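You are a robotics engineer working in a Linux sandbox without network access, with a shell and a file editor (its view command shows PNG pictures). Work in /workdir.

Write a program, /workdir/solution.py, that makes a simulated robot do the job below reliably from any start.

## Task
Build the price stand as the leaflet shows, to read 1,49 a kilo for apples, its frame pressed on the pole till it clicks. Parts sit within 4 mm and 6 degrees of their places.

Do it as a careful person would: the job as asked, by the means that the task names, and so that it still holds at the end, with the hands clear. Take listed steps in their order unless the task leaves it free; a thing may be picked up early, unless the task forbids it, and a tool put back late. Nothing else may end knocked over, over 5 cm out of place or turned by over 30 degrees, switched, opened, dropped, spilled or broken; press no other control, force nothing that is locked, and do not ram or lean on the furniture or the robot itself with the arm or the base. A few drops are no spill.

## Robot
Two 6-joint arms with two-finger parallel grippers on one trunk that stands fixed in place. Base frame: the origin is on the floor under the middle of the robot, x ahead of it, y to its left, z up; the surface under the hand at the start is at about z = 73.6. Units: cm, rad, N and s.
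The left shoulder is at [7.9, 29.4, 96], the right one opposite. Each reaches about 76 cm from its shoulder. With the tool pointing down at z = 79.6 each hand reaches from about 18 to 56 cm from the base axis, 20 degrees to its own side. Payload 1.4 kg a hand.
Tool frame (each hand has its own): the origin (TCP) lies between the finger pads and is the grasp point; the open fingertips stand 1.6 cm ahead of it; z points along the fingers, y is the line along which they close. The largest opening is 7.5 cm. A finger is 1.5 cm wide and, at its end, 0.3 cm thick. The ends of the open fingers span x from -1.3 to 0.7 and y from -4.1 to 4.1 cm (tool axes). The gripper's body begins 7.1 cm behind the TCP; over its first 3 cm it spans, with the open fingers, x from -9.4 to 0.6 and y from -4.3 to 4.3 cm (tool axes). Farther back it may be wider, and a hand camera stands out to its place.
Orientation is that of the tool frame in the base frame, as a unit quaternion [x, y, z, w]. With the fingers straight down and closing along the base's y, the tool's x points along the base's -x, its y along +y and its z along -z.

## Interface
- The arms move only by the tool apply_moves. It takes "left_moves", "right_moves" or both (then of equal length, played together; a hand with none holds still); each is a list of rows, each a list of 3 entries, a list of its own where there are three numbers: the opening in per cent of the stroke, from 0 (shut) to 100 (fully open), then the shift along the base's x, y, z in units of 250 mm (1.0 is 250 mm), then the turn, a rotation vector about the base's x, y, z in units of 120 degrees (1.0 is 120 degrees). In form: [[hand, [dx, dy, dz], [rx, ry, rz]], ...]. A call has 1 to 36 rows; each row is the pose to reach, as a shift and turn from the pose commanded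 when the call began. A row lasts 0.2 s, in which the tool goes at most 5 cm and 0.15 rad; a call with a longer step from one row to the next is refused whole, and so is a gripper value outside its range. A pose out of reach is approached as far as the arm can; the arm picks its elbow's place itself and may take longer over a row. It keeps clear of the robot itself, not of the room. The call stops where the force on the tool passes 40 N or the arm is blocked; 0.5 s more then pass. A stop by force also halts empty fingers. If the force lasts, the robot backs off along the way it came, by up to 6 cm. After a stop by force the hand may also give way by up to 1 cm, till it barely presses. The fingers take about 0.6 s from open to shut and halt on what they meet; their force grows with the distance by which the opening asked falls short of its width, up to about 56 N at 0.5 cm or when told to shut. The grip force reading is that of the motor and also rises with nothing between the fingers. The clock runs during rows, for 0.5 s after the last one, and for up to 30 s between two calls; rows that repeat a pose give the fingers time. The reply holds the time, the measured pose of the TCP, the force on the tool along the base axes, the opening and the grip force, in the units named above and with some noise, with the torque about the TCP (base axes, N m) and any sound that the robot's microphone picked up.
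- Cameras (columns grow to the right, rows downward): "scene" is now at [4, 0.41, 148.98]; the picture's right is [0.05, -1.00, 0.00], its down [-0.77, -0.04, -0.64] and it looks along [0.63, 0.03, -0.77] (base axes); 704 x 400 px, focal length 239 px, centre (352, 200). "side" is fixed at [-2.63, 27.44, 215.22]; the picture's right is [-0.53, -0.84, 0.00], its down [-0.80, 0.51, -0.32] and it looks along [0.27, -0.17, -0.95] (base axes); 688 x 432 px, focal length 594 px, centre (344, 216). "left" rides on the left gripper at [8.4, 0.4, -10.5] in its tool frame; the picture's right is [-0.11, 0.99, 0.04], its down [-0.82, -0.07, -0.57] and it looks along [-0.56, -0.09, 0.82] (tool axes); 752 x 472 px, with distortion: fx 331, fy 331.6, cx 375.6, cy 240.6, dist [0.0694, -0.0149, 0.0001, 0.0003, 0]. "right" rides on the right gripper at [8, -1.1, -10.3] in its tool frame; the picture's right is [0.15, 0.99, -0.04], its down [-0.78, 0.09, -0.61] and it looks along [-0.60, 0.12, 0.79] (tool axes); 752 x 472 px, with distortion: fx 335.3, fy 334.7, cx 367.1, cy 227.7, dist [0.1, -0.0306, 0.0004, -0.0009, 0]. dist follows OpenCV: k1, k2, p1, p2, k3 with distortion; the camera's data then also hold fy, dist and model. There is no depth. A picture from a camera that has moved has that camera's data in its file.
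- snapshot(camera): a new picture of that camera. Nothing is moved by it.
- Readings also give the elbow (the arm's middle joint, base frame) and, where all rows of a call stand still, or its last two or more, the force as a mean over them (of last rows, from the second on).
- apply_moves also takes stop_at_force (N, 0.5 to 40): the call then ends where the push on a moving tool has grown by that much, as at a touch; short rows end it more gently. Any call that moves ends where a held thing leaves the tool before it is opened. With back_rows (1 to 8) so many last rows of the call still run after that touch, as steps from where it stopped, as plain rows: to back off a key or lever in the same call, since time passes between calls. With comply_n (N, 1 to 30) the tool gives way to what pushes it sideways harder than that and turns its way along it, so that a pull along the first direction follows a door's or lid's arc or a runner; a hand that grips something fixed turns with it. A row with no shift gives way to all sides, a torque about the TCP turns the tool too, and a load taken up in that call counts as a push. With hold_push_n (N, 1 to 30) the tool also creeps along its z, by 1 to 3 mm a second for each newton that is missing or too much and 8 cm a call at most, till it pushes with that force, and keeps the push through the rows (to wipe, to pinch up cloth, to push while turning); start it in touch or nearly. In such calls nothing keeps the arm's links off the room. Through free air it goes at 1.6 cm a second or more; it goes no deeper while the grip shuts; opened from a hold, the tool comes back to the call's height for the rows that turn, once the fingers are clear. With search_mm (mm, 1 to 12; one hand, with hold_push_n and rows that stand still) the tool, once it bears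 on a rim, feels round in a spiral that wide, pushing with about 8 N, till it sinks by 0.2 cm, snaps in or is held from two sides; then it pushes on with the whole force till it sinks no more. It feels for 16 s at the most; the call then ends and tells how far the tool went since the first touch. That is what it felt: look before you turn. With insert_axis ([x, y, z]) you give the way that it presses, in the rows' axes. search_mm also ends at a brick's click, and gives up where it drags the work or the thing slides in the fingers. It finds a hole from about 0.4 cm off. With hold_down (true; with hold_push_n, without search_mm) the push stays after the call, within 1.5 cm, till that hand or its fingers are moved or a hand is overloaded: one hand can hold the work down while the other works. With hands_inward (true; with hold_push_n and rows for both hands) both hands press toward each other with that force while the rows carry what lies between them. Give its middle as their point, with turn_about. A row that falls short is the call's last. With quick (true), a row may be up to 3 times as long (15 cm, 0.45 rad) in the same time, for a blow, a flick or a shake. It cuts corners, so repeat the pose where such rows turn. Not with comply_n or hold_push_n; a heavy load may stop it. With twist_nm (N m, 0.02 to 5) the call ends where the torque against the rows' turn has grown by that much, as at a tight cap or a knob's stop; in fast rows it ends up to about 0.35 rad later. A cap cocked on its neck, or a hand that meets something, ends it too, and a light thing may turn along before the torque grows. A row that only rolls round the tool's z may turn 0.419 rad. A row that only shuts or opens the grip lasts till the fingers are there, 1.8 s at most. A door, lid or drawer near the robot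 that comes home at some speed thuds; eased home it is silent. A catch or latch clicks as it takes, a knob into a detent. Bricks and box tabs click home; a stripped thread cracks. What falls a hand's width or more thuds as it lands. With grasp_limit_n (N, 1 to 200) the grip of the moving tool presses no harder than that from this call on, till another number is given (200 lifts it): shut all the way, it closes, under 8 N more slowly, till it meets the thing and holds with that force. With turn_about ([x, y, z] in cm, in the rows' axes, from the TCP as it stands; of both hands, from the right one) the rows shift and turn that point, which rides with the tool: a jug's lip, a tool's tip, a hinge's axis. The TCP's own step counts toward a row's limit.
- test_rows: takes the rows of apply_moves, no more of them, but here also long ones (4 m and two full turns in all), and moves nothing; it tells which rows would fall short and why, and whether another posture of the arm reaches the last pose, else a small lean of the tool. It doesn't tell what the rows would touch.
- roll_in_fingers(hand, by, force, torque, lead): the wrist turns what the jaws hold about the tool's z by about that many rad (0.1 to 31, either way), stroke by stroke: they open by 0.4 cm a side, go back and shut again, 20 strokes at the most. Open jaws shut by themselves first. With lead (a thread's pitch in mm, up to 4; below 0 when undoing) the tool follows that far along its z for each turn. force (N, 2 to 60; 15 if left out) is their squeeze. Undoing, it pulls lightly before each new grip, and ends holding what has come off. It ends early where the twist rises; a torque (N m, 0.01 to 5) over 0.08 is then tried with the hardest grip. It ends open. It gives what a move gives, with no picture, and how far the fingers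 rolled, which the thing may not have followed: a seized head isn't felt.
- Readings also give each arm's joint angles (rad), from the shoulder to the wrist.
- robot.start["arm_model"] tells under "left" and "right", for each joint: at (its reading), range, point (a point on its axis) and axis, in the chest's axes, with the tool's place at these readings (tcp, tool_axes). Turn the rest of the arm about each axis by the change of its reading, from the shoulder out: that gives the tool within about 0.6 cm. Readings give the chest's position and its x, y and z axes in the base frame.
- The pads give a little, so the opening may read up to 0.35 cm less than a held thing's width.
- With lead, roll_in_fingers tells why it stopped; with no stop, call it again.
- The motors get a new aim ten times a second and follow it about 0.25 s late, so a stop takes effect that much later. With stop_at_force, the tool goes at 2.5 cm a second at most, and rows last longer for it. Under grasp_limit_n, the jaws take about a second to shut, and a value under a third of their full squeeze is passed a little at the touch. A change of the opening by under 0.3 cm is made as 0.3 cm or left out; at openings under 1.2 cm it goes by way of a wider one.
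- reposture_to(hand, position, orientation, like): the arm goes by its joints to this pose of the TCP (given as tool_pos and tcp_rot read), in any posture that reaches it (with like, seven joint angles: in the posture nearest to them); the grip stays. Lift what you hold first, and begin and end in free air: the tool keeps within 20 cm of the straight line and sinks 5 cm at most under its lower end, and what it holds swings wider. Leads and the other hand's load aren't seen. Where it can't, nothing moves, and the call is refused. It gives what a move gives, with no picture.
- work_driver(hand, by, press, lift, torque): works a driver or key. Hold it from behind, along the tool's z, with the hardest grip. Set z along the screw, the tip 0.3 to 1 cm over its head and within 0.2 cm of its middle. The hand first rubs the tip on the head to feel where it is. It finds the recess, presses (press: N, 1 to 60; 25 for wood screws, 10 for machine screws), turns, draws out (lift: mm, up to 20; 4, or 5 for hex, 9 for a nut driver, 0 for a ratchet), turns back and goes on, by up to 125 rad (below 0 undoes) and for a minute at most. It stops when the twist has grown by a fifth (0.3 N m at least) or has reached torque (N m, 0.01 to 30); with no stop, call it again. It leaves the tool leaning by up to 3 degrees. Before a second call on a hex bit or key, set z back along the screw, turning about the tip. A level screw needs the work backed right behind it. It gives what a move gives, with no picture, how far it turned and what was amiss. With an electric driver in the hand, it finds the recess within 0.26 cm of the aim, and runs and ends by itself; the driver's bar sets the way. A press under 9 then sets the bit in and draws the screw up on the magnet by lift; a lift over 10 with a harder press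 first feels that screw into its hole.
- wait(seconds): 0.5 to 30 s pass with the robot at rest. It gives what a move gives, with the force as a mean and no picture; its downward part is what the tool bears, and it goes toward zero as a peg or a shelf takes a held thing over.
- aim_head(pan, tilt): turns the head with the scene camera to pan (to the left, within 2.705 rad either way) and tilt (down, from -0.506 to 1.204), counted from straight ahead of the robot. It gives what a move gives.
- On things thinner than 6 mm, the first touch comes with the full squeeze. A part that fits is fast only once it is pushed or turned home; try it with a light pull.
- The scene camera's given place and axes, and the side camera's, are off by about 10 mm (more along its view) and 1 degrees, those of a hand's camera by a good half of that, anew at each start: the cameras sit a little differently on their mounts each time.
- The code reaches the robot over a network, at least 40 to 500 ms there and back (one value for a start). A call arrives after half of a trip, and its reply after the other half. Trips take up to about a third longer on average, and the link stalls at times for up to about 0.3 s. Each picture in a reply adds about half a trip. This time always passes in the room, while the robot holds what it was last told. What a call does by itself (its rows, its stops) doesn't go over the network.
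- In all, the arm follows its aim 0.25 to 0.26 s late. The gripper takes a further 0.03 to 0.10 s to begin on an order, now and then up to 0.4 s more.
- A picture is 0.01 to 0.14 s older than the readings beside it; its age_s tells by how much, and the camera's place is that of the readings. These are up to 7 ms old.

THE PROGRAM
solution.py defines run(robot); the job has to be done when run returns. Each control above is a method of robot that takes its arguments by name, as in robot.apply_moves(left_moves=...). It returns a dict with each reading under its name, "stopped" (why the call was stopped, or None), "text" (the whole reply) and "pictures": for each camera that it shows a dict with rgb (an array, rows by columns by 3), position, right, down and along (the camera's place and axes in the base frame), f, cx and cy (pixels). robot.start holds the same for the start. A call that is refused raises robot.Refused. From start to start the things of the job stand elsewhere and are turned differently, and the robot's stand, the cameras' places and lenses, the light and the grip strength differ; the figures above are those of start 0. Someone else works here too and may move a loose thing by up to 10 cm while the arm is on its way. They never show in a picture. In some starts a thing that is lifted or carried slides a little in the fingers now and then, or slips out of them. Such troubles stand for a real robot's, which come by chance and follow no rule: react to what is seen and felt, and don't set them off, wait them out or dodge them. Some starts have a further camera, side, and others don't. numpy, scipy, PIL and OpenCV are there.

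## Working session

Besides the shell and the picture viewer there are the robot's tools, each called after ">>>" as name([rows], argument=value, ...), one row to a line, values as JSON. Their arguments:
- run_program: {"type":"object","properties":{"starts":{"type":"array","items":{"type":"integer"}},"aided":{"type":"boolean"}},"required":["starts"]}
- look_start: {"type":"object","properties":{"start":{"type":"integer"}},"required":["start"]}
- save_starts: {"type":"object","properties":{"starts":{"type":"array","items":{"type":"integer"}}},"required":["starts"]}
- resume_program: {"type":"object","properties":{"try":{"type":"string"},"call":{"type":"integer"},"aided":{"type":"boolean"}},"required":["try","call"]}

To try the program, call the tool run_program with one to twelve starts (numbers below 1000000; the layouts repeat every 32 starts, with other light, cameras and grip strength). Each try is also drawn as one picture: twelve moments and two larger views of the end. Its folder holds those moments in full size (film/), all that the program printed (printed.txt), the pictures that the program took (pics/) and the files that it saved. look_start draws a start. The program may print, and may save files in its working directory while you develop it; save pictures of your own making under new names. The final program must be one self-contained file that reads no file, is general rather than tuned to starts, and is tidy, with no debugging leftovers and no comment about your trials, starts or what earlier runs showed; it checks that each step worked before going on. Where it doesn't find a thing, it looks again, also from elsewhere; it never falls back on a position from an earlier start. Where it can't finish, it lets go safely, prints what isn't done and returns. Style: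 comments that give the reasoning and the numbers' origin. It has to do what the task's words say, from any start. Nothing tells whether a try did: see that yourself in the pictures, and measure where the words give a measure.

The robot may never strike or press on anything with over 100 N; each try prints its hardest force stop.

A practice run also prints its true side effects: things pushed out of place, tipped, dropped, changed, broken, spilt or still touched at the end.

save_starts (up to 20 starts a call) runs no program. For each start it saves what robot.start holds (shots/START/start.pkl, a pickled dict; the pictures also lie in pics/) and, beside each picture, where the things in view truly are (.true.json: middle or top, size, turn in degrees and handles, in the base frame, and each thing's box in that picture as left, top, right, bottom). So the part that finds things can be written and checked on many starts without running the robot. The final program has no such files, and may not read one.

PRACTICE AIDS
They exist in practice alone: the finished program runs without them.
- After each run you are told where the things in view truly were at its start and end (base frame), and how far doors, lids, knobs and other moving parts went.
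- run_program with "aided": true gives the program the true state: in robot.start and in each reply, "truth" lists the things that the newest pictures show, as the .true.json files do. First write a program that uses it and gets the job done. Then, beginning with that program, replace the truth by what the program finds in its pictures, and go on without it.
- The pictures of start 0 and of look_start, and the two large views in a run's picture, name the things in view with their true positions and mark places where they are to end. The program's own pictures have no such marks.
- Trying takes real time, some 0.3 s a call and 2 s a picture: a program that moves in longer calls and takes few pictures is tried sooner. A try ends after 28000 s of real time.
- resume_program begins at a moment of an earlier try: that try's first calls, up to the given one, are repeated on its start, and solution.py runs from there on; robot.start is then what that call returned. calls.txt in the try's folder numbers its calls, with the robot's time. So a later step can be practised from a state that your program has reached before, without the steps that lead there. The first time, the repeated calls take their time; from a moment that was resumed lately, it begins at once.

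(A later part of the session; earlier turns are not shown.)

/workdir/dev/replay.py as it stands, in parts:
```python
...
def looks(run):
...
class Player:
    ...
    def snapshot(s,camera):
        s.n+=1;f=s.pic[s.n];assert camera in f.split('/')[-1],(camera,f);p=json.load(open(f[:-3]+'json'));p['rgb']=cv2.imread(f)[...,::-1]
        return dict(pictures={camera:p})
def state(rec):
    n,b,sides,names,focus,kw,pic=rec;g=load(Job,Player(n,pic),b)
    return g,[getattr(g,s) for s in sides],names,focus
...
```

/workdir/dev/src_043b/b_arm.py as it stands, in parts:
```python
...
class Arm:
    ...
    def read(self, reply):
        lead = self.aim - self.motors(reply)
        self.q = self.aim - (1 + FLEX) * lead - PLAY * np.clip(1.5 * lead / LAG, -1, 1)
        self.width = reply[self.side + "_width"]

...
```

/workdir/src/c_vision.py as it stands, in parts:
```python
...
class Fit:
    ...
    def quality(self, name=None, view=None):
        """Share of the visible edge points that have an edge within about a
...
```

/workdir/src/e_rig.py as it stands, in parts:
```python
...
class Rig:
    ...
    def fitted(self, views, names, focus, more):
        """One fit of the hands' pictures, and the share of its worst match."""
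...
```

```bash
cd /workdir && cat dev/harness.py dev/quiet.py dev/replay.py dev/sum.sh dev/tr.sh dev/lg.sh; grep -n "def quality" -A28 src/c_vision.py
```

```text
import json,re,pickle,os,time,glob,traceback
np.set_printoptions(precision=2,suppress=True,linewidth=200)
exec(open('/workdir/dev/bundle.py').read())
exec(open('/workdir/dev/truthworld.py').read())
class Proxy:
    def __init__(s,r,n=0): s.r=r;s.n=n;s.start=r.start;s.Refused=r.Refused;s.truth={t['name']:t for t in r.start.get('truth',[])};s.verbose=False
    def __getattr__(s,k):
        f=getattr(s.r,k)
        def call(**kw):
            s.n+=1
            try: rep=s.rep=f(**kw)
            except s.Refused as e: print(f'   [{s.n}] {k}: NOTE refused',e);s.n-=1;raise
            for t in rep.get('truth') or []: s.truth[t['name']]=t
            t=rep.get('text','')
            odd=[l for l in t.split('\n') if l and not re.match(r"(left|right)(_\w+|_mean force|_joint angles| joints allow a turn about the tool's z of):|chest |head pan|t:|truth|taken|stops so far",l)]
            if rep.get('stopped') or odd: print(f'   [{s.n}] {k}: NOTE',odd)
            return rep
        return call
def deg(x): return np.r_[x[:3],np.degrees(x[3:])]
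_look=Rig.look
def look(self,arms,names,focus=(),**kw):
    before={n:self.place(n) for n in names};e0={a.side:a.tool for a in arms};d=[round(float(a.doubt),2) for a in arms];t=time.time();self.last=None
    with open('looks.pkl','ab') as fh: pickle.dump((self.robot.n,dumps(self),[a.side for a in arms],names,focus,kw),fh)
    try: r=_look(self,arms,names,focus,**kw)
    finally:
        f=self.last
        if f is not None:
            print(f' look[{self.robot.n}] {"+".join(a.side[0] for a in arms)} doubt{d} {time.time()-t:.1f}s S{self.shares}',' '.join(f'{n.split()[-1]}:'+'/'.join(f'{f.quality(n,v)[0]:.2f}' for v in f.views) for n in names),
              *[f'd{a.side[0]}{deg(twist(inv(e0[a.side])@a.tool))}' for a in arms],*[f'd_{n}{deg(twist(inv(before[n])@self.place(n)))}' for n in focus])
            for v in f.views: cv2.imwrite(f'k{self.robot.n:03d}{v[0]}.jpg',draw(f,v,2,True)[...,::-1],[1,88])
    return r
Rig.look=look
import sys,types
_m=sys.modules['sol']=types.ModuleType('sol')
for _k,_v in list(globals().items()):
    if isinstance(_v,type) and _v.__module__==__name__: _v.__module__='sol';setattr(_m,_k,_v)
def dumps(g):
    r,last,sh=g.robot,getattr(g,'last',None),g.world.shapes;g.robot=g.left.robot=g.right.robot=g.last=g.world.shapes=None
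    vs=[a.view for a in g.arms];g.left.view=g.right.view=None
    b=pickle.dumps((r.n,g.__dict__));g.left.view,g.right.view=vs;g.robot=g.left.robot=g.right.robot=r;g.last=last;g.world.shapes=sh
    return b
def save(g,tag):
    open(f'state_{tag}.pkl','wb').write(dumps(g));print(f'== checkpoint {tag} at call {g.robot.n}')
def load(cls,robot,path):
    n,d=pickle.loads(open(path,'rb').read() if isinstance(path,str) else path);g=cls.__new__(cls);g.__dict__=d
    g.robot=g.left.robot=g.right.robot=Proxy(robot,n);g.world.shapes=World(g.world.scale,0).shapes
    g.left.other,g.right.other=g.right,g.left
    for a in g.arms:
        for k,v in dict(sightings=[],foot=np.eye(4),usual=np.eye(4),offsets=np.zeros(6)).items(): a.__dict__.setdefault(k,v)
    for k,(p,s,seat) in g.world.rests.items():
        for S in (ON_TABLE,ENTERED,SEATED,LYING,STANDING):
            if tuple(s)==S: g.world.rests[k]=(p,S,seat)
    return g
def resume(robot,run,n):
    "state as it was before the look that began after call n"
    fh=open(glob.glob(f'/workdir/runs/{run}*')[0]+'/looks.pkl','rb')
    while True:
        r=pickle.load(fh)
        if r[0]==n: break
    g=load(Job,robot,r[1]);return g,[getattr(g,s) for s in r[2]],r[3],r[4]
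_follow=Arm.follow
def follow(self,path,*a):
    q0=self.q.copy();lag=self.lag.copy();r=_follow(self,path,*a)
    with open('moves.pkl','ab') as fh: pickle.dump((self.robot.n,self.side,q0,np.array(path),self.q.copy(),self.aim.copy(),lag,self.held),fh)
    d=deg(twist(inv(forward(self.side,path[-1]))@forward(self.side,self.q)))
    print(f'   mv[{self.robot.n}] {self.side[0]} {sys._getframe(1).f_code.co_name} {apart(forward(self.side,q0),forward(self.side,path[-1]))[0]:.1f} miss',(forward(self.side,self.q)-forward(self.side,path[-1]))[:3,3],'q',np.round(1000*(self.q-path[-1])).astype(int),'F',self.robot.rep[self.side+'_ft_force'],*(['w%.2f'%self.width] if len(path)==1 else []))
    return r
Arm.follow=follow
def states(run):
    fh=open(glob.glob(f'/workdir/runs/{run}*')[0]+'/looks.pkl','rb');out={}
    while True:
        try: r=pickle.load(fh)
        except EOFError: return out
        out[r[0]]=r
class Nobody:
    Refused=Exception;start={}
def offline(run,n=None):
    S=states(run);g=load(Job,Nobody(),S[max(k for k in S if n is None or k<=n)][1])
    for a in g.arms: a.__dict__.setdefault('load',0)
    return g

def moves(run):
    fh=open(glob.glob(f'/workdir/runs/{run}*')[0]+'/moves.pkl','rb');out=[]
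    while True:
        try: out.append(pickle.load(fh))
        except EOFError: return out

def checkpoint(robot,pattern):
    for path in glob.glob(f'/workdir/runs/{pattern}'):
        g=load(Job,robot,path)
        if all(np.abs(a.motors(robot.start)-a.q).max()<0.012 for a in g.arms):
            print(path)
            for a in g.arms: a.reset(robot.start)
            return g

def note(self,*a):
    if a[0]=="mark": return save(self,a[1].split()[-1])
    if len(a)==4 and np.shape(a[1])==(4,4): print('    cand',a[0],a[1][:3,3],'yaw %.0f up %.2f col %.2f edge %.2f'%(np.degrees(yaw_of(a[1])),a[1][2,2],a[2],a[3]))
    else: print(*[deg(x) if np.shape(x)==(6,) else np.round(x,2) if not isinstance(x,str) else x for x in a])
    if a[0]=='=====': save(self,'before_'+a[1].split()[-1]);print('time %.0f'%(time.time()-T0))
T0=time.time()
Survey.note=note
_seek=Survey.seek
def seek(self,views,v,name,*a):
    t=time.time();r=_seek(self,views,v,name,*a);print(f' seek[{self.robot.n}]',name,v,r,'%.1fs'%(time.time()-t),self.world.rests.get(name,[0])[0])
    if name in('tile 6',) or len(views)==1 and (v!='scene' or 'tile one' in self.world.poses):
        f=self.scene([n for n in self.world.poses if not self.holder(n)],views);f.match(2)
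        for k in views: cv2.imwrite(f'k{self.robot.n:03d}s{k[0]}.jpg',draw(f,k,2,True)[...,::-1],[1,88])
    return r
Survey.seek=seek
_figure=Survey.figure
def figure(self,views,v,name):
    r=_figure(self,views,v,name);print(' figure',name,v,r);return r
Survey.figure=figure
def run(robot):
    g=Job(Proxy(robot));g.build();save(g,'end');print('time %.0f'%(time.time()-T0),'calls',g.robot.n)
_run=run
def run(robot):
    out=sys.stdout
    with open('log.txt','w',buffering=1) as sys.stdout:
        try: _run(robot)
        except BaseException: traceback.print_exc(file=sys.stdout);print('CRASH',traceback.format_exc()[-300:],file=out)
    sys.stdout=out
# offline replay of recorded looks
import glob,json,pickle,sys,time,os
for _f in sorted(glob.glob('/workdir/src/*.py')): exec(compile(open(_f).read(),_f,'exec'))
exec(open('/workdir/dev/harness.py').read());Rig.look=_look
def looks(run):
    d=glob.glob(f'/workdir/runs/{run}*')[0];out={};fh=open(d+'/looks.pkl','rb')
    files=sorted((f for f in glob.glob(d+'/pics/*.png') if not f.split('/')[-1].startswith('000_')),key=lambda f:int(f.split('/')[-1].split('_')[0]))
    calls=[int(l.split()[0]) for l in open(d+'/calls.txt') if 'snapshot' in l];pic=dict(zip(calls[::-1],files[::-1]))
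    while True:
        try: r=pickle.load(fh)
        except EOFError: break
        out[r[0]+len(r[2])]=(*r,pic)
    return out
class Player:
    Refused=Exception;start={}
    def __init__(s,n,pic): s.n=n;s.pic=pic
    def snapshot(s,camera):
        s.n+=1;f=s.pic[s.n];assert camera in f.split('/')[-1],(camera,f);p=json.load(open(f[:-3]+'json'));p['rgb']=cv2.imread(f)[...,::-1]
        return dict(pictures={camera:p})
def state(rec):
    n,b,sides,names,focus,kw,pic=rec;g=load(Job,Player(n,pic),b)
    return g,[getattr(g,s) for s in sides],names,focus
def again(rec):
    g,arms,names,focus=state(rec)
    try: g.look(arms,names,focus,**rec[5])
    except Trouble as e: print('TROUBLE',e)
    return g
#!/bin/bash
cd /workdir; date
for d in runs/$1*; do echo -n "${d#runs/}: "; grep -E "^(=====|height|try|station|Trouble|\w+Error|Not done)|NOTE|calls" $d/log.txt | sed -E 's/^try 2 \[.* -[12]\.[0-9]* *\]$//; s/^height -?0(\.[01][0-9]*)?$//; s/^try 12$//; s/.*NOTE \[.heard: snap.\]//; s/apply_moves: NOTE//; s/===== (tile )?(..).*/|\2/; s/Trouble with the [a-z ]*:/!/; s/ +/ /g' | grep -v '^$' | grep -v "\['stops so far: [0-9]*'\]" | cut -c1-130 | tr '\n' ' '; echo; done
#!/bin/bash
# tr.sh run : each trouble with the last call number before it
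for d in /workdir/runs/$1*; do echo "${d##*/}"; awk '{if(match($0,/(look|mv|seek| )\[[0-9]+\]/)){s=substr($0,RSTART,RLENGTH);gsub(/[^0-9]/,"",s);n=s+0} if($0~/^Trouble/){sub(/Trouble with the /,""); print "  ",n,substr($0,1,70)}}' $d/log.txt; done
#!/bin/bash
# lg.sh run from to : compact log between calls
awk -v a=$2 -v b=$3 '{if(match($0,/(look|mv|seek| )\[[0-9]+\]/)){s=substr($0,RSTART,RLENGTH);gsub(/[^0-9]/,"",s);n=s+0} if(n>=a&&n<=b)print}' /workdir/runs/$1*/log.txt | grep -v "^time\|checkpoint\|${NOC:- cand }" | sed -E 's/ q \[[^]]*\]//; s/([0-9]\.[0-9])[0-9]([] ])/\1\2/g; s/ +/ /g; s/\[ /[/g; s/ \]/]/g; s/ doubt\[[^]]*\] [0-9.]+s//' | cut -c1-${4:-230}
319:    def quality(self, name=None, view=None):
320-        """Share of the visible edge points that have an edge within about a
321-        pixel or, from close by, 0.4 mm; and their weighted number."""
322-        ms = [m for (v, n), m in self.found.items() if name in (None, n) and view in (None, v)]
323-        total = sum(m["weight"].sum() for m in ms)
324-        hits = sum(np.sum(m["weight"] * m["strength"] * np.exp(-(m["miss"] / m["near"]) ** 2)) for m in ms)
325-        return hits / max(total, 8), total
326-
327-
328-def search(fit, v, names, doubt, rng, best):
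329-    """Coarse search for the camera's true pose. It is swung at random round what
330-    it sees, each such try is slid across the picture, and the slide becomes a turn."""
331-    view, camera, hits = fit.views[v], fit.poses[v], []
332-    seen = [fit.visible(v, n) for n in names]
333-    local, normals, weight = (np.concatenate([s[k] for s in seen]) for k in (1, 3, 4))
334-    if len(local) < 8:
335-        return []
336-    every, reach = len(local) // 150 + 1, int(10 + 40 * doubt)
337-    local, normals, weight = local[::every], normals[::every], weight[::every]
338-    k = np.round(np.arctan2(normals[:, 1], normals[:, 0]) * 12 / np.pi).astype(int) % 12
339-    maps, slides, middle = view.edge_maps(5), np.arange(-reach, reach + 1, 2), local.mean(0)
340-    for size in np.linspace(0, 1.3, int(20 + 80 * doubt)) ** 0.5:
341-        x = size * doubt * rng.normal(size=4)
342-        change = shift(*0.7 * x[3] * unit(middle)) @ turn(0.04 * x[:3], middle)
343-        pixels = view.project(apply(inv(change), local))
344-        # A turn of the camera moves the picture's rim farther than its middle.
345-        gain = 1 + view.rays(pixels)[:, :2] ** 2
346-        x = np.clip(pixels[:, :1] + gain[:, :1] * slides + 0.5, 0, view.width - 1).astype(int)
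347-        y = np.clip(pixels[:, 1:] + gain[:, 1:] * slides + 0.5, 0, view.height - 1).astype(int)
```

```bash
cd /workdir && dev/tr.sh 046; dev/tr.sh 044; grep -h "look\[" runs/04[346]*/log.txt | grep -E "S\[[^]]*,[^]]*\]" | sed -E 's/ doubt\[[^]]*\] [0-9.]+s//; s/ d[lr]\[.*d_/ d_/; s/d_([a-z ]*)\[.*/F=\1/' | awk '{print $NF}' | sort | uniq -c
```

```text
046_start416
046_start417
   25 foot: the foot can't be seen where expected
   103 frame: the left arm was stopped (stopped in row 1 (left hand): the hel
046_start418
   97 frame: the frame and the pole can't be seen where expected
046_start419
046_start420
046_start421
046_start424
   78 frame: no free way for the right arm
   132 frame: the frame doesn't click
   171 frame: the frame doesn't click
   297 tile nine: the tile nine and the frame can't be seen where expected
   322 tile nine: the tile nine has turned in the fingers
   334 tile nine: the tile nine has turned in the fingers
   355 tile nine: the tile nine has turned in the fingers
   367 tile nine: the tile nine has turned in the fingers
   390 tile nine: the tile nine has turned in the fingers
   402 tile nine: the tile nine has turned in the fingers
046_start425
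   20 foot: the right arm was stopped (stopped in row 8 (right hand): the he
046_start426
   99 pole: the pole doesn't go in
046_start431
046_start433
   170 frame: the frame doesn't go in
   336 card: no hand can reach the card
   363 card: the fingers didn't close on the card as they should
   378 card: the card can't be found
   393 card: the card can't be found
   408 card: the card can't be found
   423 card: the card can't be found
   438 card: the card can't be found
046_start436
   24 foot: the left arm was stopped (stopped in row 31 (left hand): the hel
   75 frame: the left arm was stopped (stopped in row 24 (left hand): the he
044_start390
   164 tile four: no hand can reach the tile four
044_start391
   257 tile kilo: the tile kilo can't be seen where expected
044_start394
   292 card: the card can't be seen where expected
   304 card: the card and the frame can't be seen where expected
   326 card: the card and the frame can't be seen where expected
   334 card: the card can't be seen where expected
   340 card: the card can't be seen where expected
044_start396
044_start399
   274 card: the fingers didn't close on the card as they should
   296 card: the fingers didn't close on the card as they should
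044_start400
044_start401
   23 foot: the left arm was stopped (stopped in row 7 (left hand): the held
044_start403
044_start404
   70 frame: the left arm was stopped (stopped in row 7 (left hand): the hel
   80 frame: the frame can't be seen where expected
044_start409
   290 card: the fingers didn't close on the card as they should
044_start411
   208 tile nine: the left hand can't reach that far
044_start414
   19 foot: the left arm was stopped (stopped in row 11 (left hand): the hel
   19 foot: the left arm didn't get where it was sent
   19 foot: the left arm didn't get where it was sent
   19 foot: the left arm didn't get where it was sent
   19 foot: the left arm didn't get where it was sent
      1 -0.05]
      1 -0.13]
      1 -0.21]
      1 -0.25]
      1 -0.35]
      1 -0.36]
      1 -1.02]
      1 0.13]
      1 0.24]
      1 0.48]
      3 F=board
     34 F=card
     16 F=foot
     53 F=frame
     95 F=pole
      2 F=rack
      2 ]
      6 four
      5 kilo
      3 nine
     12 one
```

```bash
cd /workdir && dev/lg.sh 046_start424 150 300 200 | grep -v "settle\|travel" | head -120
```

```text
 mv[155] r trace 1.9 miss [-0.0 0.0 0.0] F [-0.3, 0.4, 1.3]
 look[157] r+l S[0.6] foot:0.86/0.9 pole:0.66/0.0 frame:0.75/0.6 dr[-0. 0.0 0.0 -0.0 0.1 0.0] dl[-0.0 0.0 0.0 -0. -0.0 -0.0] d_frame[0.0 -0.0 0.0 -0.1 -0.5 -0.0] d_pole[0.0 -0.0 -0. 0.0 0.3 0.1]
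off [0.0 -0.0 0.3 0.1 0.0 0.1]
try 2 [0.0 -0.0 -1.1]
 mv[158] r trace 0.8 miss [0.0 -0.0 0.5] F [-0.3, -0.6, 3.6]
 [159] apply_moves: NOTE ["right hand out of reach, approached as far as the arm can: row 4 (row 4: the arm would meet the robot's body; short by 1.0 cm and 0.035 rad)"]
try 12
 [162] apply_moves: NOTE ["right hand out of reach, approached as far as the arm can: row 3 (row 3: the arm would meet the robot's body; short by 1.0 cm and 0.035 rad)"]
try 17
 [165] apply_moves: NOTE ["right hand out of reach, approached as far as the arm can: row 3 (row 3: the arm would meet the robot's body; short by 1.9 cm and 0.0 rad)"]
try 22
 [168] apply_moves: NOTE ["right hand out of reach, approached as far as the arm can: row 2 (row 2: the arm would meet the robot's body; short by 0.3 cm and 0.017 rad)"]
try 27
 [171] apply_moves: NOTE ["right hand out of reach, approached as far as the arm can: row 2 (row 2: the arm would meet the robot's body; short by 0.7 cm and 0.017 rad)"]
try 32
Trouble with the frame: the frame doesn't click
===== frame
 mv[176] r trace 5.0 miss [0.0 -0.1 -0.0] F [-1.0, 0.2, -1.6]
 seek[180] foot scene True 1.4s table
 seek[180] board scene True 2.1s table
 seek[180] rack scene True 2.7s table
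 look[185] r+l S[0.58, 0.58, 0.44, 0.44, 0.08, 0.37, 0.04, 0.0] foot:0.87/0.9 pole:0.59/0.1 frame:0.74/0.6 dr[-0.0 -0.0 -0.0 -0.3 0.4 -0.1] dl[0.2 -0.1 0.2 -0.0 -0.3 0.2] d_frame[0.0 0.0 0.0 -0.4 -0.3
off [-0.2 -0.7 4.0 -2.0 -0.7 -0.7]
 mv[186] r trace 2.1 miss [0.0 0.3 0.2] F [-1.3, -0.1, 0.4]
 look[188] r+l S[0.53, 0.53, 0.39, 0.38, 0.09, 0.11, 0.05, 0.0] foot:0.88/0.9 pole:0.53/0.0 frame:0.73/0.6 dr[-0.0 0.0 0.0 -0.0 -0.1 -0.0] dl[-0.0 -0.0 -0. 0.0 0.0 0.0] d_frame[-0.0 -0.0 -0.0 -0.2 0.5
off [-0.2 0.3 2.2 -0.3 0.5 -0.0]
 mv[197] r trace 2.0 miss [0.0 0.0 0.0] F [-0.4, -0.1, 1.7]
 look[199] r+l S[0.7] foot:0.87/0.9 pole:0.72/0.0 frame:0.71/0.6 dr[0.0 0.0 0.0 0.1 0.0 0.0] dl[-0.0 0.0 -0.0 -0.0 0.0 0.0] d_frame[0.1 -0.0 -0.0 -0.1 -0.4 0.0] d_pole[0.0 -0.0 -0.0 0.7 -0.4 -0.2]
off [0.0 -0.0 0.3 1.0 -1.1 0.6]
try 2 [0.0 -0.0 -1.1]
 mv[200] r trace 0.8 miss [-0.0 0.0 0.5] F [-1.7, -3.3, 1.7]
 [201] apply_moves: NOTE ["right hand out of reach, approached as far as the arm can: row 4 (row 4: the arm would meet the robot's body; short by 1.3 cm and 0.035 rad)", 'heard: snap']
try 12
 mv[204] r grip 0.0 miss [0.0 -0.0 0.0] F [-0.9, -0.4, 3.5] w1.94
 mv[205] r grip 0.0 miss [0.0 -0.0 -0.] F [-0.2, -0.3, -0.3] w3.13
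 mv[206] r trace 5.0 miss [-0.0 -0.0 -0.1] F [-0.1, -0.2, -1.3]
 look[208] r+l S[0.7] foot:0.98/0.8 pole:0.00/0.6 frame:0.73/0.6 dr[-0. -0.0 -0.0 -0.0 0. 0.0] dl[-0.0 0. 0.0 -0.0 -0. -0.0] d_frame[0.0 -0.1 0.0 1.1 -0.7 0.8]
height 0.01
===== tile one
 look[211] r S[0.6, 0.6] rack:0.5 nine:0.7 seven:0.5 one:0.6 kilo:0.6 six:0.7 four:0.7 dr[0.1 -0.2 -0.1 -0.2 -0.2 0.2] d_tile one[0.0 -0.3 -0.1 0.2 0.3 -0.0]
 mv[212] r trace 2.8 miss [-0.0 -0.0 -0.0] F [0.4, 0.1, 2.3]
 look[213] r S[0.6] rack:0.5 nine:0.6 seven:0.7 one:0.7 kilo:0.6 six:0.7 four:0.7 dr[-0. 0.0 0.0 -0.0 -0.0 -0.0] d_tile one[0.0 -0.1 0. -1.7 0.0 -0.1]
 mv[215] r trace 3.5 miss [-0.0 -0.1 0.0] F [-0.2, 0.8, 2.0]
 look[216] r S[0.6] rack:0.6 nine:0.5 seven:0.6 one:0.8 kilo:0.0 six:0.6 four:0.7 dr[0.0 -0.0 0.0 0.2 0.0 0.0] d_tile one[-0.1 -0.1 -0. -1.2 -0.5 -0.0]
 mv[218] r grip 0.0 miss [0.0 -0.0 -0.0] F [-1.0, 0.8, 0.0] w0.27
 mv[219] r trace 4.0 miss [-0.0 0.1 0.0] F [0.6, -0.1, -2.9]
 look[220] r S[0.6] one:0.7 rack:0.6 nine:0.0 seven:0.0 kilo:0.6 six:0.7 four:0.7 dr[-0.0 0.0 -0.1 -0.0 -0.2 0.0] d_tile one[0.0 -0.0 0.2 0.1 0.0 -0.1]
 look[224] r+l S[0.6] foot:0.83/0.9 pole:0.68/0.0 frame:0.69/0.6 one:0.73/0.7 dr[-0.0 0.0 -0.0 -0.3 0.3 -0.3] dl[0.0 -0.0 -0.0 -0.0 0.0 0.3] d_tile one[-0.2 -0.0 -0.0 -0.3 0.8 -0.2] d_frame[0.1 -0.0 -
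off [0.1 -0.8 6.6 2.1 -10.5 -2.0]
 mv[225] r trace 2.2 miss [0.0 0.0 0.0] F [-1.1, -0.2, 0.3]
 look[227] r+l S[0.7] foot:0.84/0.9 pole:0.70/0.0 frame:0.69/0.8 one:0.71/0.7 dr[-0. 0.0 0.0 -0.0 -0.0 0.0] dl[0.0 0. -0.0 -0. -0.0 0.0] d_tile one[0.0 -0.0 -0.0 0.0 -0.9 0.2] d_frame[-0.0 0. 0.0 -0.1
off [0.7 -0.3 4.5 2.4 -12.5 -2.3]
 mv[231] r trace 3.1 miss [-0.1 0.0 -0.1] F [1.6, 4.4, 0.4]
 look[233] r+l S[0.7] foot:0.83/0.9 pole:0.70/0.0 frame:0.68/0.7 one:0.58/0.8 dr[0.0 -0.0 0.1 0.0 0.1 0.2] dl[0. 0.0 0.0 -0.0 -0. 0.0] d_tile one[0.1 -0.0 -0.0 -0.3 0.6 -0.2] d_frame[-0.0 0.0 0.0 0.1 
off [-0.0 0. 1.0 -0.5 0.6 -0.1]
try 2 [-0.0 0. -1.8]
 mv[234] r trace 0.6 miss [-0.0 -0.0 -0.1] F [1.2, 2.5, -0.1]
 mv[235] r grip 0.0 miss [0.0 -0.0 -0.0] F [0.3, 2.4, 0.5] w0.27
 mv[236] r grip 0.0 miss [-0.0 0. 0.] F [1.2, 0.6, -0.4] w1.50
 mv[237] r trace 5.0 miss [0.0 -0.1 0.0] F [0.5, 1.1, -1.4]
 look[239] r+l S[0.6] foot:0.95/0.8 pole:0.00/0.6 frame:0.71/0.6 one:0.70/0.5 dr[-0.0 -0.0 -0.0 -0.1 -0.1 0.1] dl[-0. -0. 0.0 -0. -0.0 0.0] d_tile one[0.0 -0.0 -0.2 0.1 -0.4 0.4]
height -0.25
===== tile four
 look[242] r S[0.6] rack:0.6 nine:0.0 seven:0.5 kilo:0.7 six:0.8 four:0.8 dr[0.0 -0.1 -0.0 -0.1 -0.2 0.1] d_tile four[-0.0 -0.0 0. 0.4 -0.0 0.8]
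 mv[243] r trace 3.3 miss [-0.2 0.2 -0.1] F [-0.4, -0.1, 1.4]
 look[244] r S[0.7] rack:0.6 nine:0.0 seven:0.6 kilo:0.6 six:0.8 four:0.8 dr[0.0 -0.0 0.0 0.1 0.0 0.0] d_tile four[-0.0 -0.0 0. 0.1 0.0 -0.4]
 mv[246] r trace 3.5 miss [-0.0 -0. -0.1] F [-0.4, 0.2, 1.3]
 look[247] r S[0.6] rack:0.6 nine:0.0 seven:0.5 kilo:0.7 six:0.6 four:0.8 dr[-0. 0.0 0.0 -0.1 -0.1 -0.0] d_tile four[0.0 0.0 0. 0.0 -0.0 -0.0]
 mv[249] r grip 0.0 miss [0.0 -0.0 0.0] F [1.9, -0.7, -0.4] w0.27
 mv[250] r trace 4.0 miss [0.0 -0.0 0.1] F [1.9, -0.6, -2.3]
 look[251] r S[0.6] four:0.7 rack:0.6 nine:0.1 seven:0.4 kilo:0.0 six:0.1 dr[-0.0 -0.0 -0.1 -0.1 0.0 0.0] d_tile four[0.0 0.0 0.3 0.1 1.2 -0.4]
 look[255] r+l S[0.6] foot:0.86/0.9 pole:0.76/0.0 frame:0.60/0.8 one:0.63/0.7 four:0.77/0.8 dr[-0.0 -0.0 -0.1 0.0 0.4 -0.1] dl[-0. -0.0 -0.0 -0.0 0. -0.1] d_tile four[-0.0 -0.0 0. -0.1 -0.7 -0.1] d_fr
off [0.5 -0.5 6.9 2.1 -11.9 -2.3]
 mv[256] r trace 2.4 miss [-0.1 0.0 0.0] F [-0.2, -0.3, 1.2]
 look[258] r+l S[0.6] foot:0.86/0.9 pole:0.69/0.0 frame:0.60/0.9 one:0.47/0.0 four:0.69/0.8 dr[-0.0 0.0 0.1 -0.1 -0.1 -0.0] dl[-0. -0. -0. -0.0 -0.0 0.0] d_tile four[-0.0 -0.0 -0.2 -0.0 -0.2 0.1] d_fr
off [0.5 -0.4 4.4 2.5 -11.6 -2.0]
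 mv[262] r trace 3.0 miss [-0.1 0.0 -0.1] F [1.7, 4.0, 0.1]
 look[264] r+l S[0.6, 0.6, 0.18, 0.34, 0.21, 0.17, 0.25, 0.1] foot:0.87/0.9 pole:0.68/0.0 frame:0.61/0.7 one:0.60/0.0 four:0.43/0.8 dr[0.1 -0.0 0.0 -0.0 0.1 0.2] dl[0.0 -0. -0. -0.0 0.0 -0.0] d_tile f
off [-0.0 0.0 1.2 -0.7 0.8 -0.0]
try 2 [-0.0 0.0 -1.6]
 mv[265] r trace 0.8 miss [-0.0 0.0 0.0] F [1.3, 4.0, 1.6]
 mv[266] r grip 0.0 miss [-0.0 0. -0.0] F [-0.6, 0.2, 0.4] w0.27
 mv[267] r grip 0.0 miss [0.0 -0.0 0.0] F [1.3, 2.4, 1.4] w1.50
 mv[268] r trace 5.0 miss [0.1 -0.1 -0.1] F [-0.6, -0.4, -1.6]
 look[270] r+l S[0.6] foot:0.94/0.8 pole:0.00/0.6 frame:0.76/0.6 one:0.90/0.6 four:0.66/0.5 dr[-0.0 0.0 -0.1 0.0 -0.1 0.0] dl[-0.0 -0. 0. -0.0 0.0 -0.0] d_tile four[-0.1 0.0 -0.3 0.1 -0.6 0.0]
height -0.29
===== tile nine
 look[273] r S[0.6] rack:0.6 nine:0.7 seven:0.8 kilo:0.6 six:0.8 dr[-0.0 -0. -0.0 -0.2 0.0 0.1] d_tile nine[0.0 -0.0 0. -1.5 -0.1 -0.6]
 mv[274] r trace 2.8 miss [0.1 -0.2 -0.0] F [-0.3, 0.5, 1.3]
 look[275] r S[0.7] rack:0.6 nine:0.7 seven:0.7 kilo:0.6 six:0.8 dr[0.0 -0.0 0.0 -0.0 0.1 -0.] d_tile nine[0. -0.0 0. -0.4 0.0 -0.0]
 mv[277] r trace 3.3 miss [-0.0 -0.0 0.0] F [0.0, 0.3, 1.4]
 look[278] r S[0.6] rack:0.6 nine:0.6 seven:0.7 kilo:0.6 six:0.8 dr[0.0 -0.0 0.0 0.0 -0.1 -0.0] d_tile nine[-0.0 -0.0 -0. -0.2 0.0 0.1]
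 mv[279] r grip 0.0 miss [0.0 0.0 -0.0] F [-0.1, 0.7, 1.6] w0.31
 mv[280] r trace 4.0 miss [0.0 -0.0 0.0] F [0.8, 0.4, -0.8]
 look[281] r S[0.6] nine:0.7 rack:0.6 seven:0.7 kilo:0.6 six:0.6 dr[-0.0 0.0 -0.1 0.0 0.2 -0.0] d_tile nine[0.0 -0.0 0.3 0.0 -0.9 0.0]
 look[285] r+l S[0.6] foot:0.88/0.9 pole:0.66/0.0 frame:0.66/0.7 one:0.84/0.0 four:0.48/0.8 nine:0.68/0.8 dr[-0.1 -0.0 -0.0 -0.4 0.3 -0.2] dl[-0.0 -0.0 -0.0 -0.0 0.1 -0.3] d_tile nine[-0.1 0.0 0. -0.1
off [0.5 -0.6 6.6 2.5 -10.7 -2.9]
 mv[286] r trace 2.1 miss [0.0 0.1 0.0] F [-0.2, -0.5, 1.9]
 look[288] r+l S[0.7] foot:0.88/0.9 pole:0.66/0.0 frame:0.67/0.8 one:0.84/0.0 four:0.53/0.0 nine:0.65/0.8 dr[0.0 -0.0 0.0 0.0 0.0 0.0] dl[0.0 -0. -0.0 -0.0 0.0 -0.0] d_tile nine[0.0 0. -0.1 0.0 -1.1 0
off [0.8 -0.1 4.5 2.6 -12.7 -2.0]
 mv[295] r trace 3.2 miss [-0.0 -0.0 -0.0] F [1.9, 2.4, 0.2]
 look[297] r+l S[0.48, 0.45, 0.28, 0.26, 0.28, 0.08, 0.18, -0.0] foot:0.88/0.9 pole:0.64/0.0 frame:0.67/0.7 one:0.83/0.0 four:0.56/0.0 nine:0.43/0.5 dr[0. 0. 0. 0. 0. 0.] dl[0. 0. 0. 0. 0. 0.] d_tile 
Trouble with the tile nine: the tile nine and the frame can't be seen where expected
===== tile nine
 mv[300] r trace 5.0 miss [0.0 -0.1 0.1] F [0.2, 1.2, -2.4]
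```

```bash
cd /workdir && cat dev/ks2.py | head -30; python3 dev/ks2.py 700 046/424:297-297 && echo ok
```

```text
# ks2.py height run:from-to[:filter] ... : sheet of the debug drawings
import sys,glob,cv2,numpy as np
exec(open('/workdir/dev/bundle.py').read())
h=int(sys.argv[1]);ims=[]
for a in sys.argv[2:]:
    run,rg,*flt=a.split(':');r,s=run.split('/');d=f'/workdir/runs/{r}_start{s}';lo,hi=map(int,(rg.split('-')*2)[:2])
    for f in sorted(glob.glob(f'{d}/k*.jpg')):
        b=f.split('/')[-1][1:-4]
        if lo<=int(b[:3])<=hi and (not flt or (b[3]=='s')==(flt[0]=='s')):
            im=cv2.imread(f)[...,::-1];k=min(h/im.shape[0],1.5*h/im.shape[1],1.5);im=cv2.resize(im,None,fx=k,fy=k,interpolation=cv2.INTER_AREA).copy()
            cv2.putText(im,s+':'+b,(2,14),0,.5,(255,0,255),2);ims.append(im)
sheet(ims,'/workdir/pics/m.png',1800)
ok
```

View /workdir/pics/m.png

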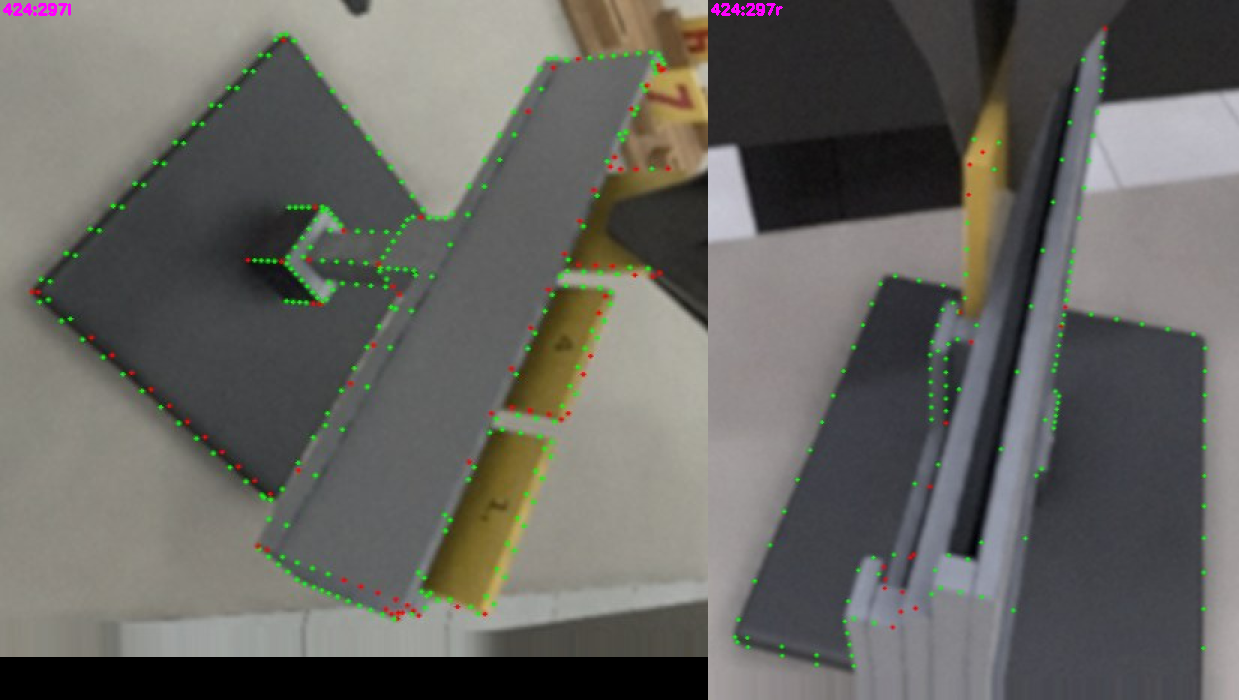

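```bash
cd /workdir && dev/lg.sh 046_start418 85 99 200 | grep look; python3 dev/ks2.py 600 046/418:97-97 046/424:188-188; cat > /tmp/t.py <<'E'
exec(open('/workdir/dev/replay.py').read())
for run,n in (('046_start418',97),('046_start424',188),('046_start424',297)):
    g,arms,names,focus=state(looks(run)[n]);views={a.side:a.snapshot() for a in arms}
    s,f=g.fitted(views,names,focus,0);print(s,[(k,np.round(f.quality(k),2)) for k in focus])
E
python3 /tmp/t.py
```

```text
 look[89] r S[0.6] frame:0.6 dr[-0. 0. -0. -0. -0. -0.] d_frame[-0.1 0.0 0.0 -0.0 0.0 0.1]
 look[94] r+l S[0.51, 0.5, 0.37, 0.36, 0.07, 0.36, 0.04, 0.0] foot:0.88/0.9 pole:0.51/0.0 frame:0.81/0.6 dr[-0.2 -0.0 0.0 -1. 0.2 0.2] dl[0.0 0.1 0.1 -0.8 0.0 0.1] d_frame[0.3 -0.0 -0.0 0.7 -0.9 -0.7]
 look[97] r+l S[0.47, 0.47, 0.33, 0.33, 0.14, 0.07, 0.04, 0.1] foot:0.88/0.9 pole:0.47/0.0 frame:0.80/0.6 dr[0. 0. 0. 0. 0. 0.] dl[0. 0. 0. 0. 0. 0.] d_frame[0. 0. 0. 0. 0. 0.] d_pole[0. 0. 0. 0. 0. 0
0.4743805681397907 [('frame', array([  0.75, 154.  ])), ('pole', array([ 0.47, 32.5 ]))]
0.5314745806413886 [('frame', array([  0.68, 160.5 ])), ('pole', array([ 0.53, 31.5 ]))]
0.47741992339887296 [('tile nine', array([ 0.48, 21.5 ])), ('frame', array([  0.71, 202.5 ]))]
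```

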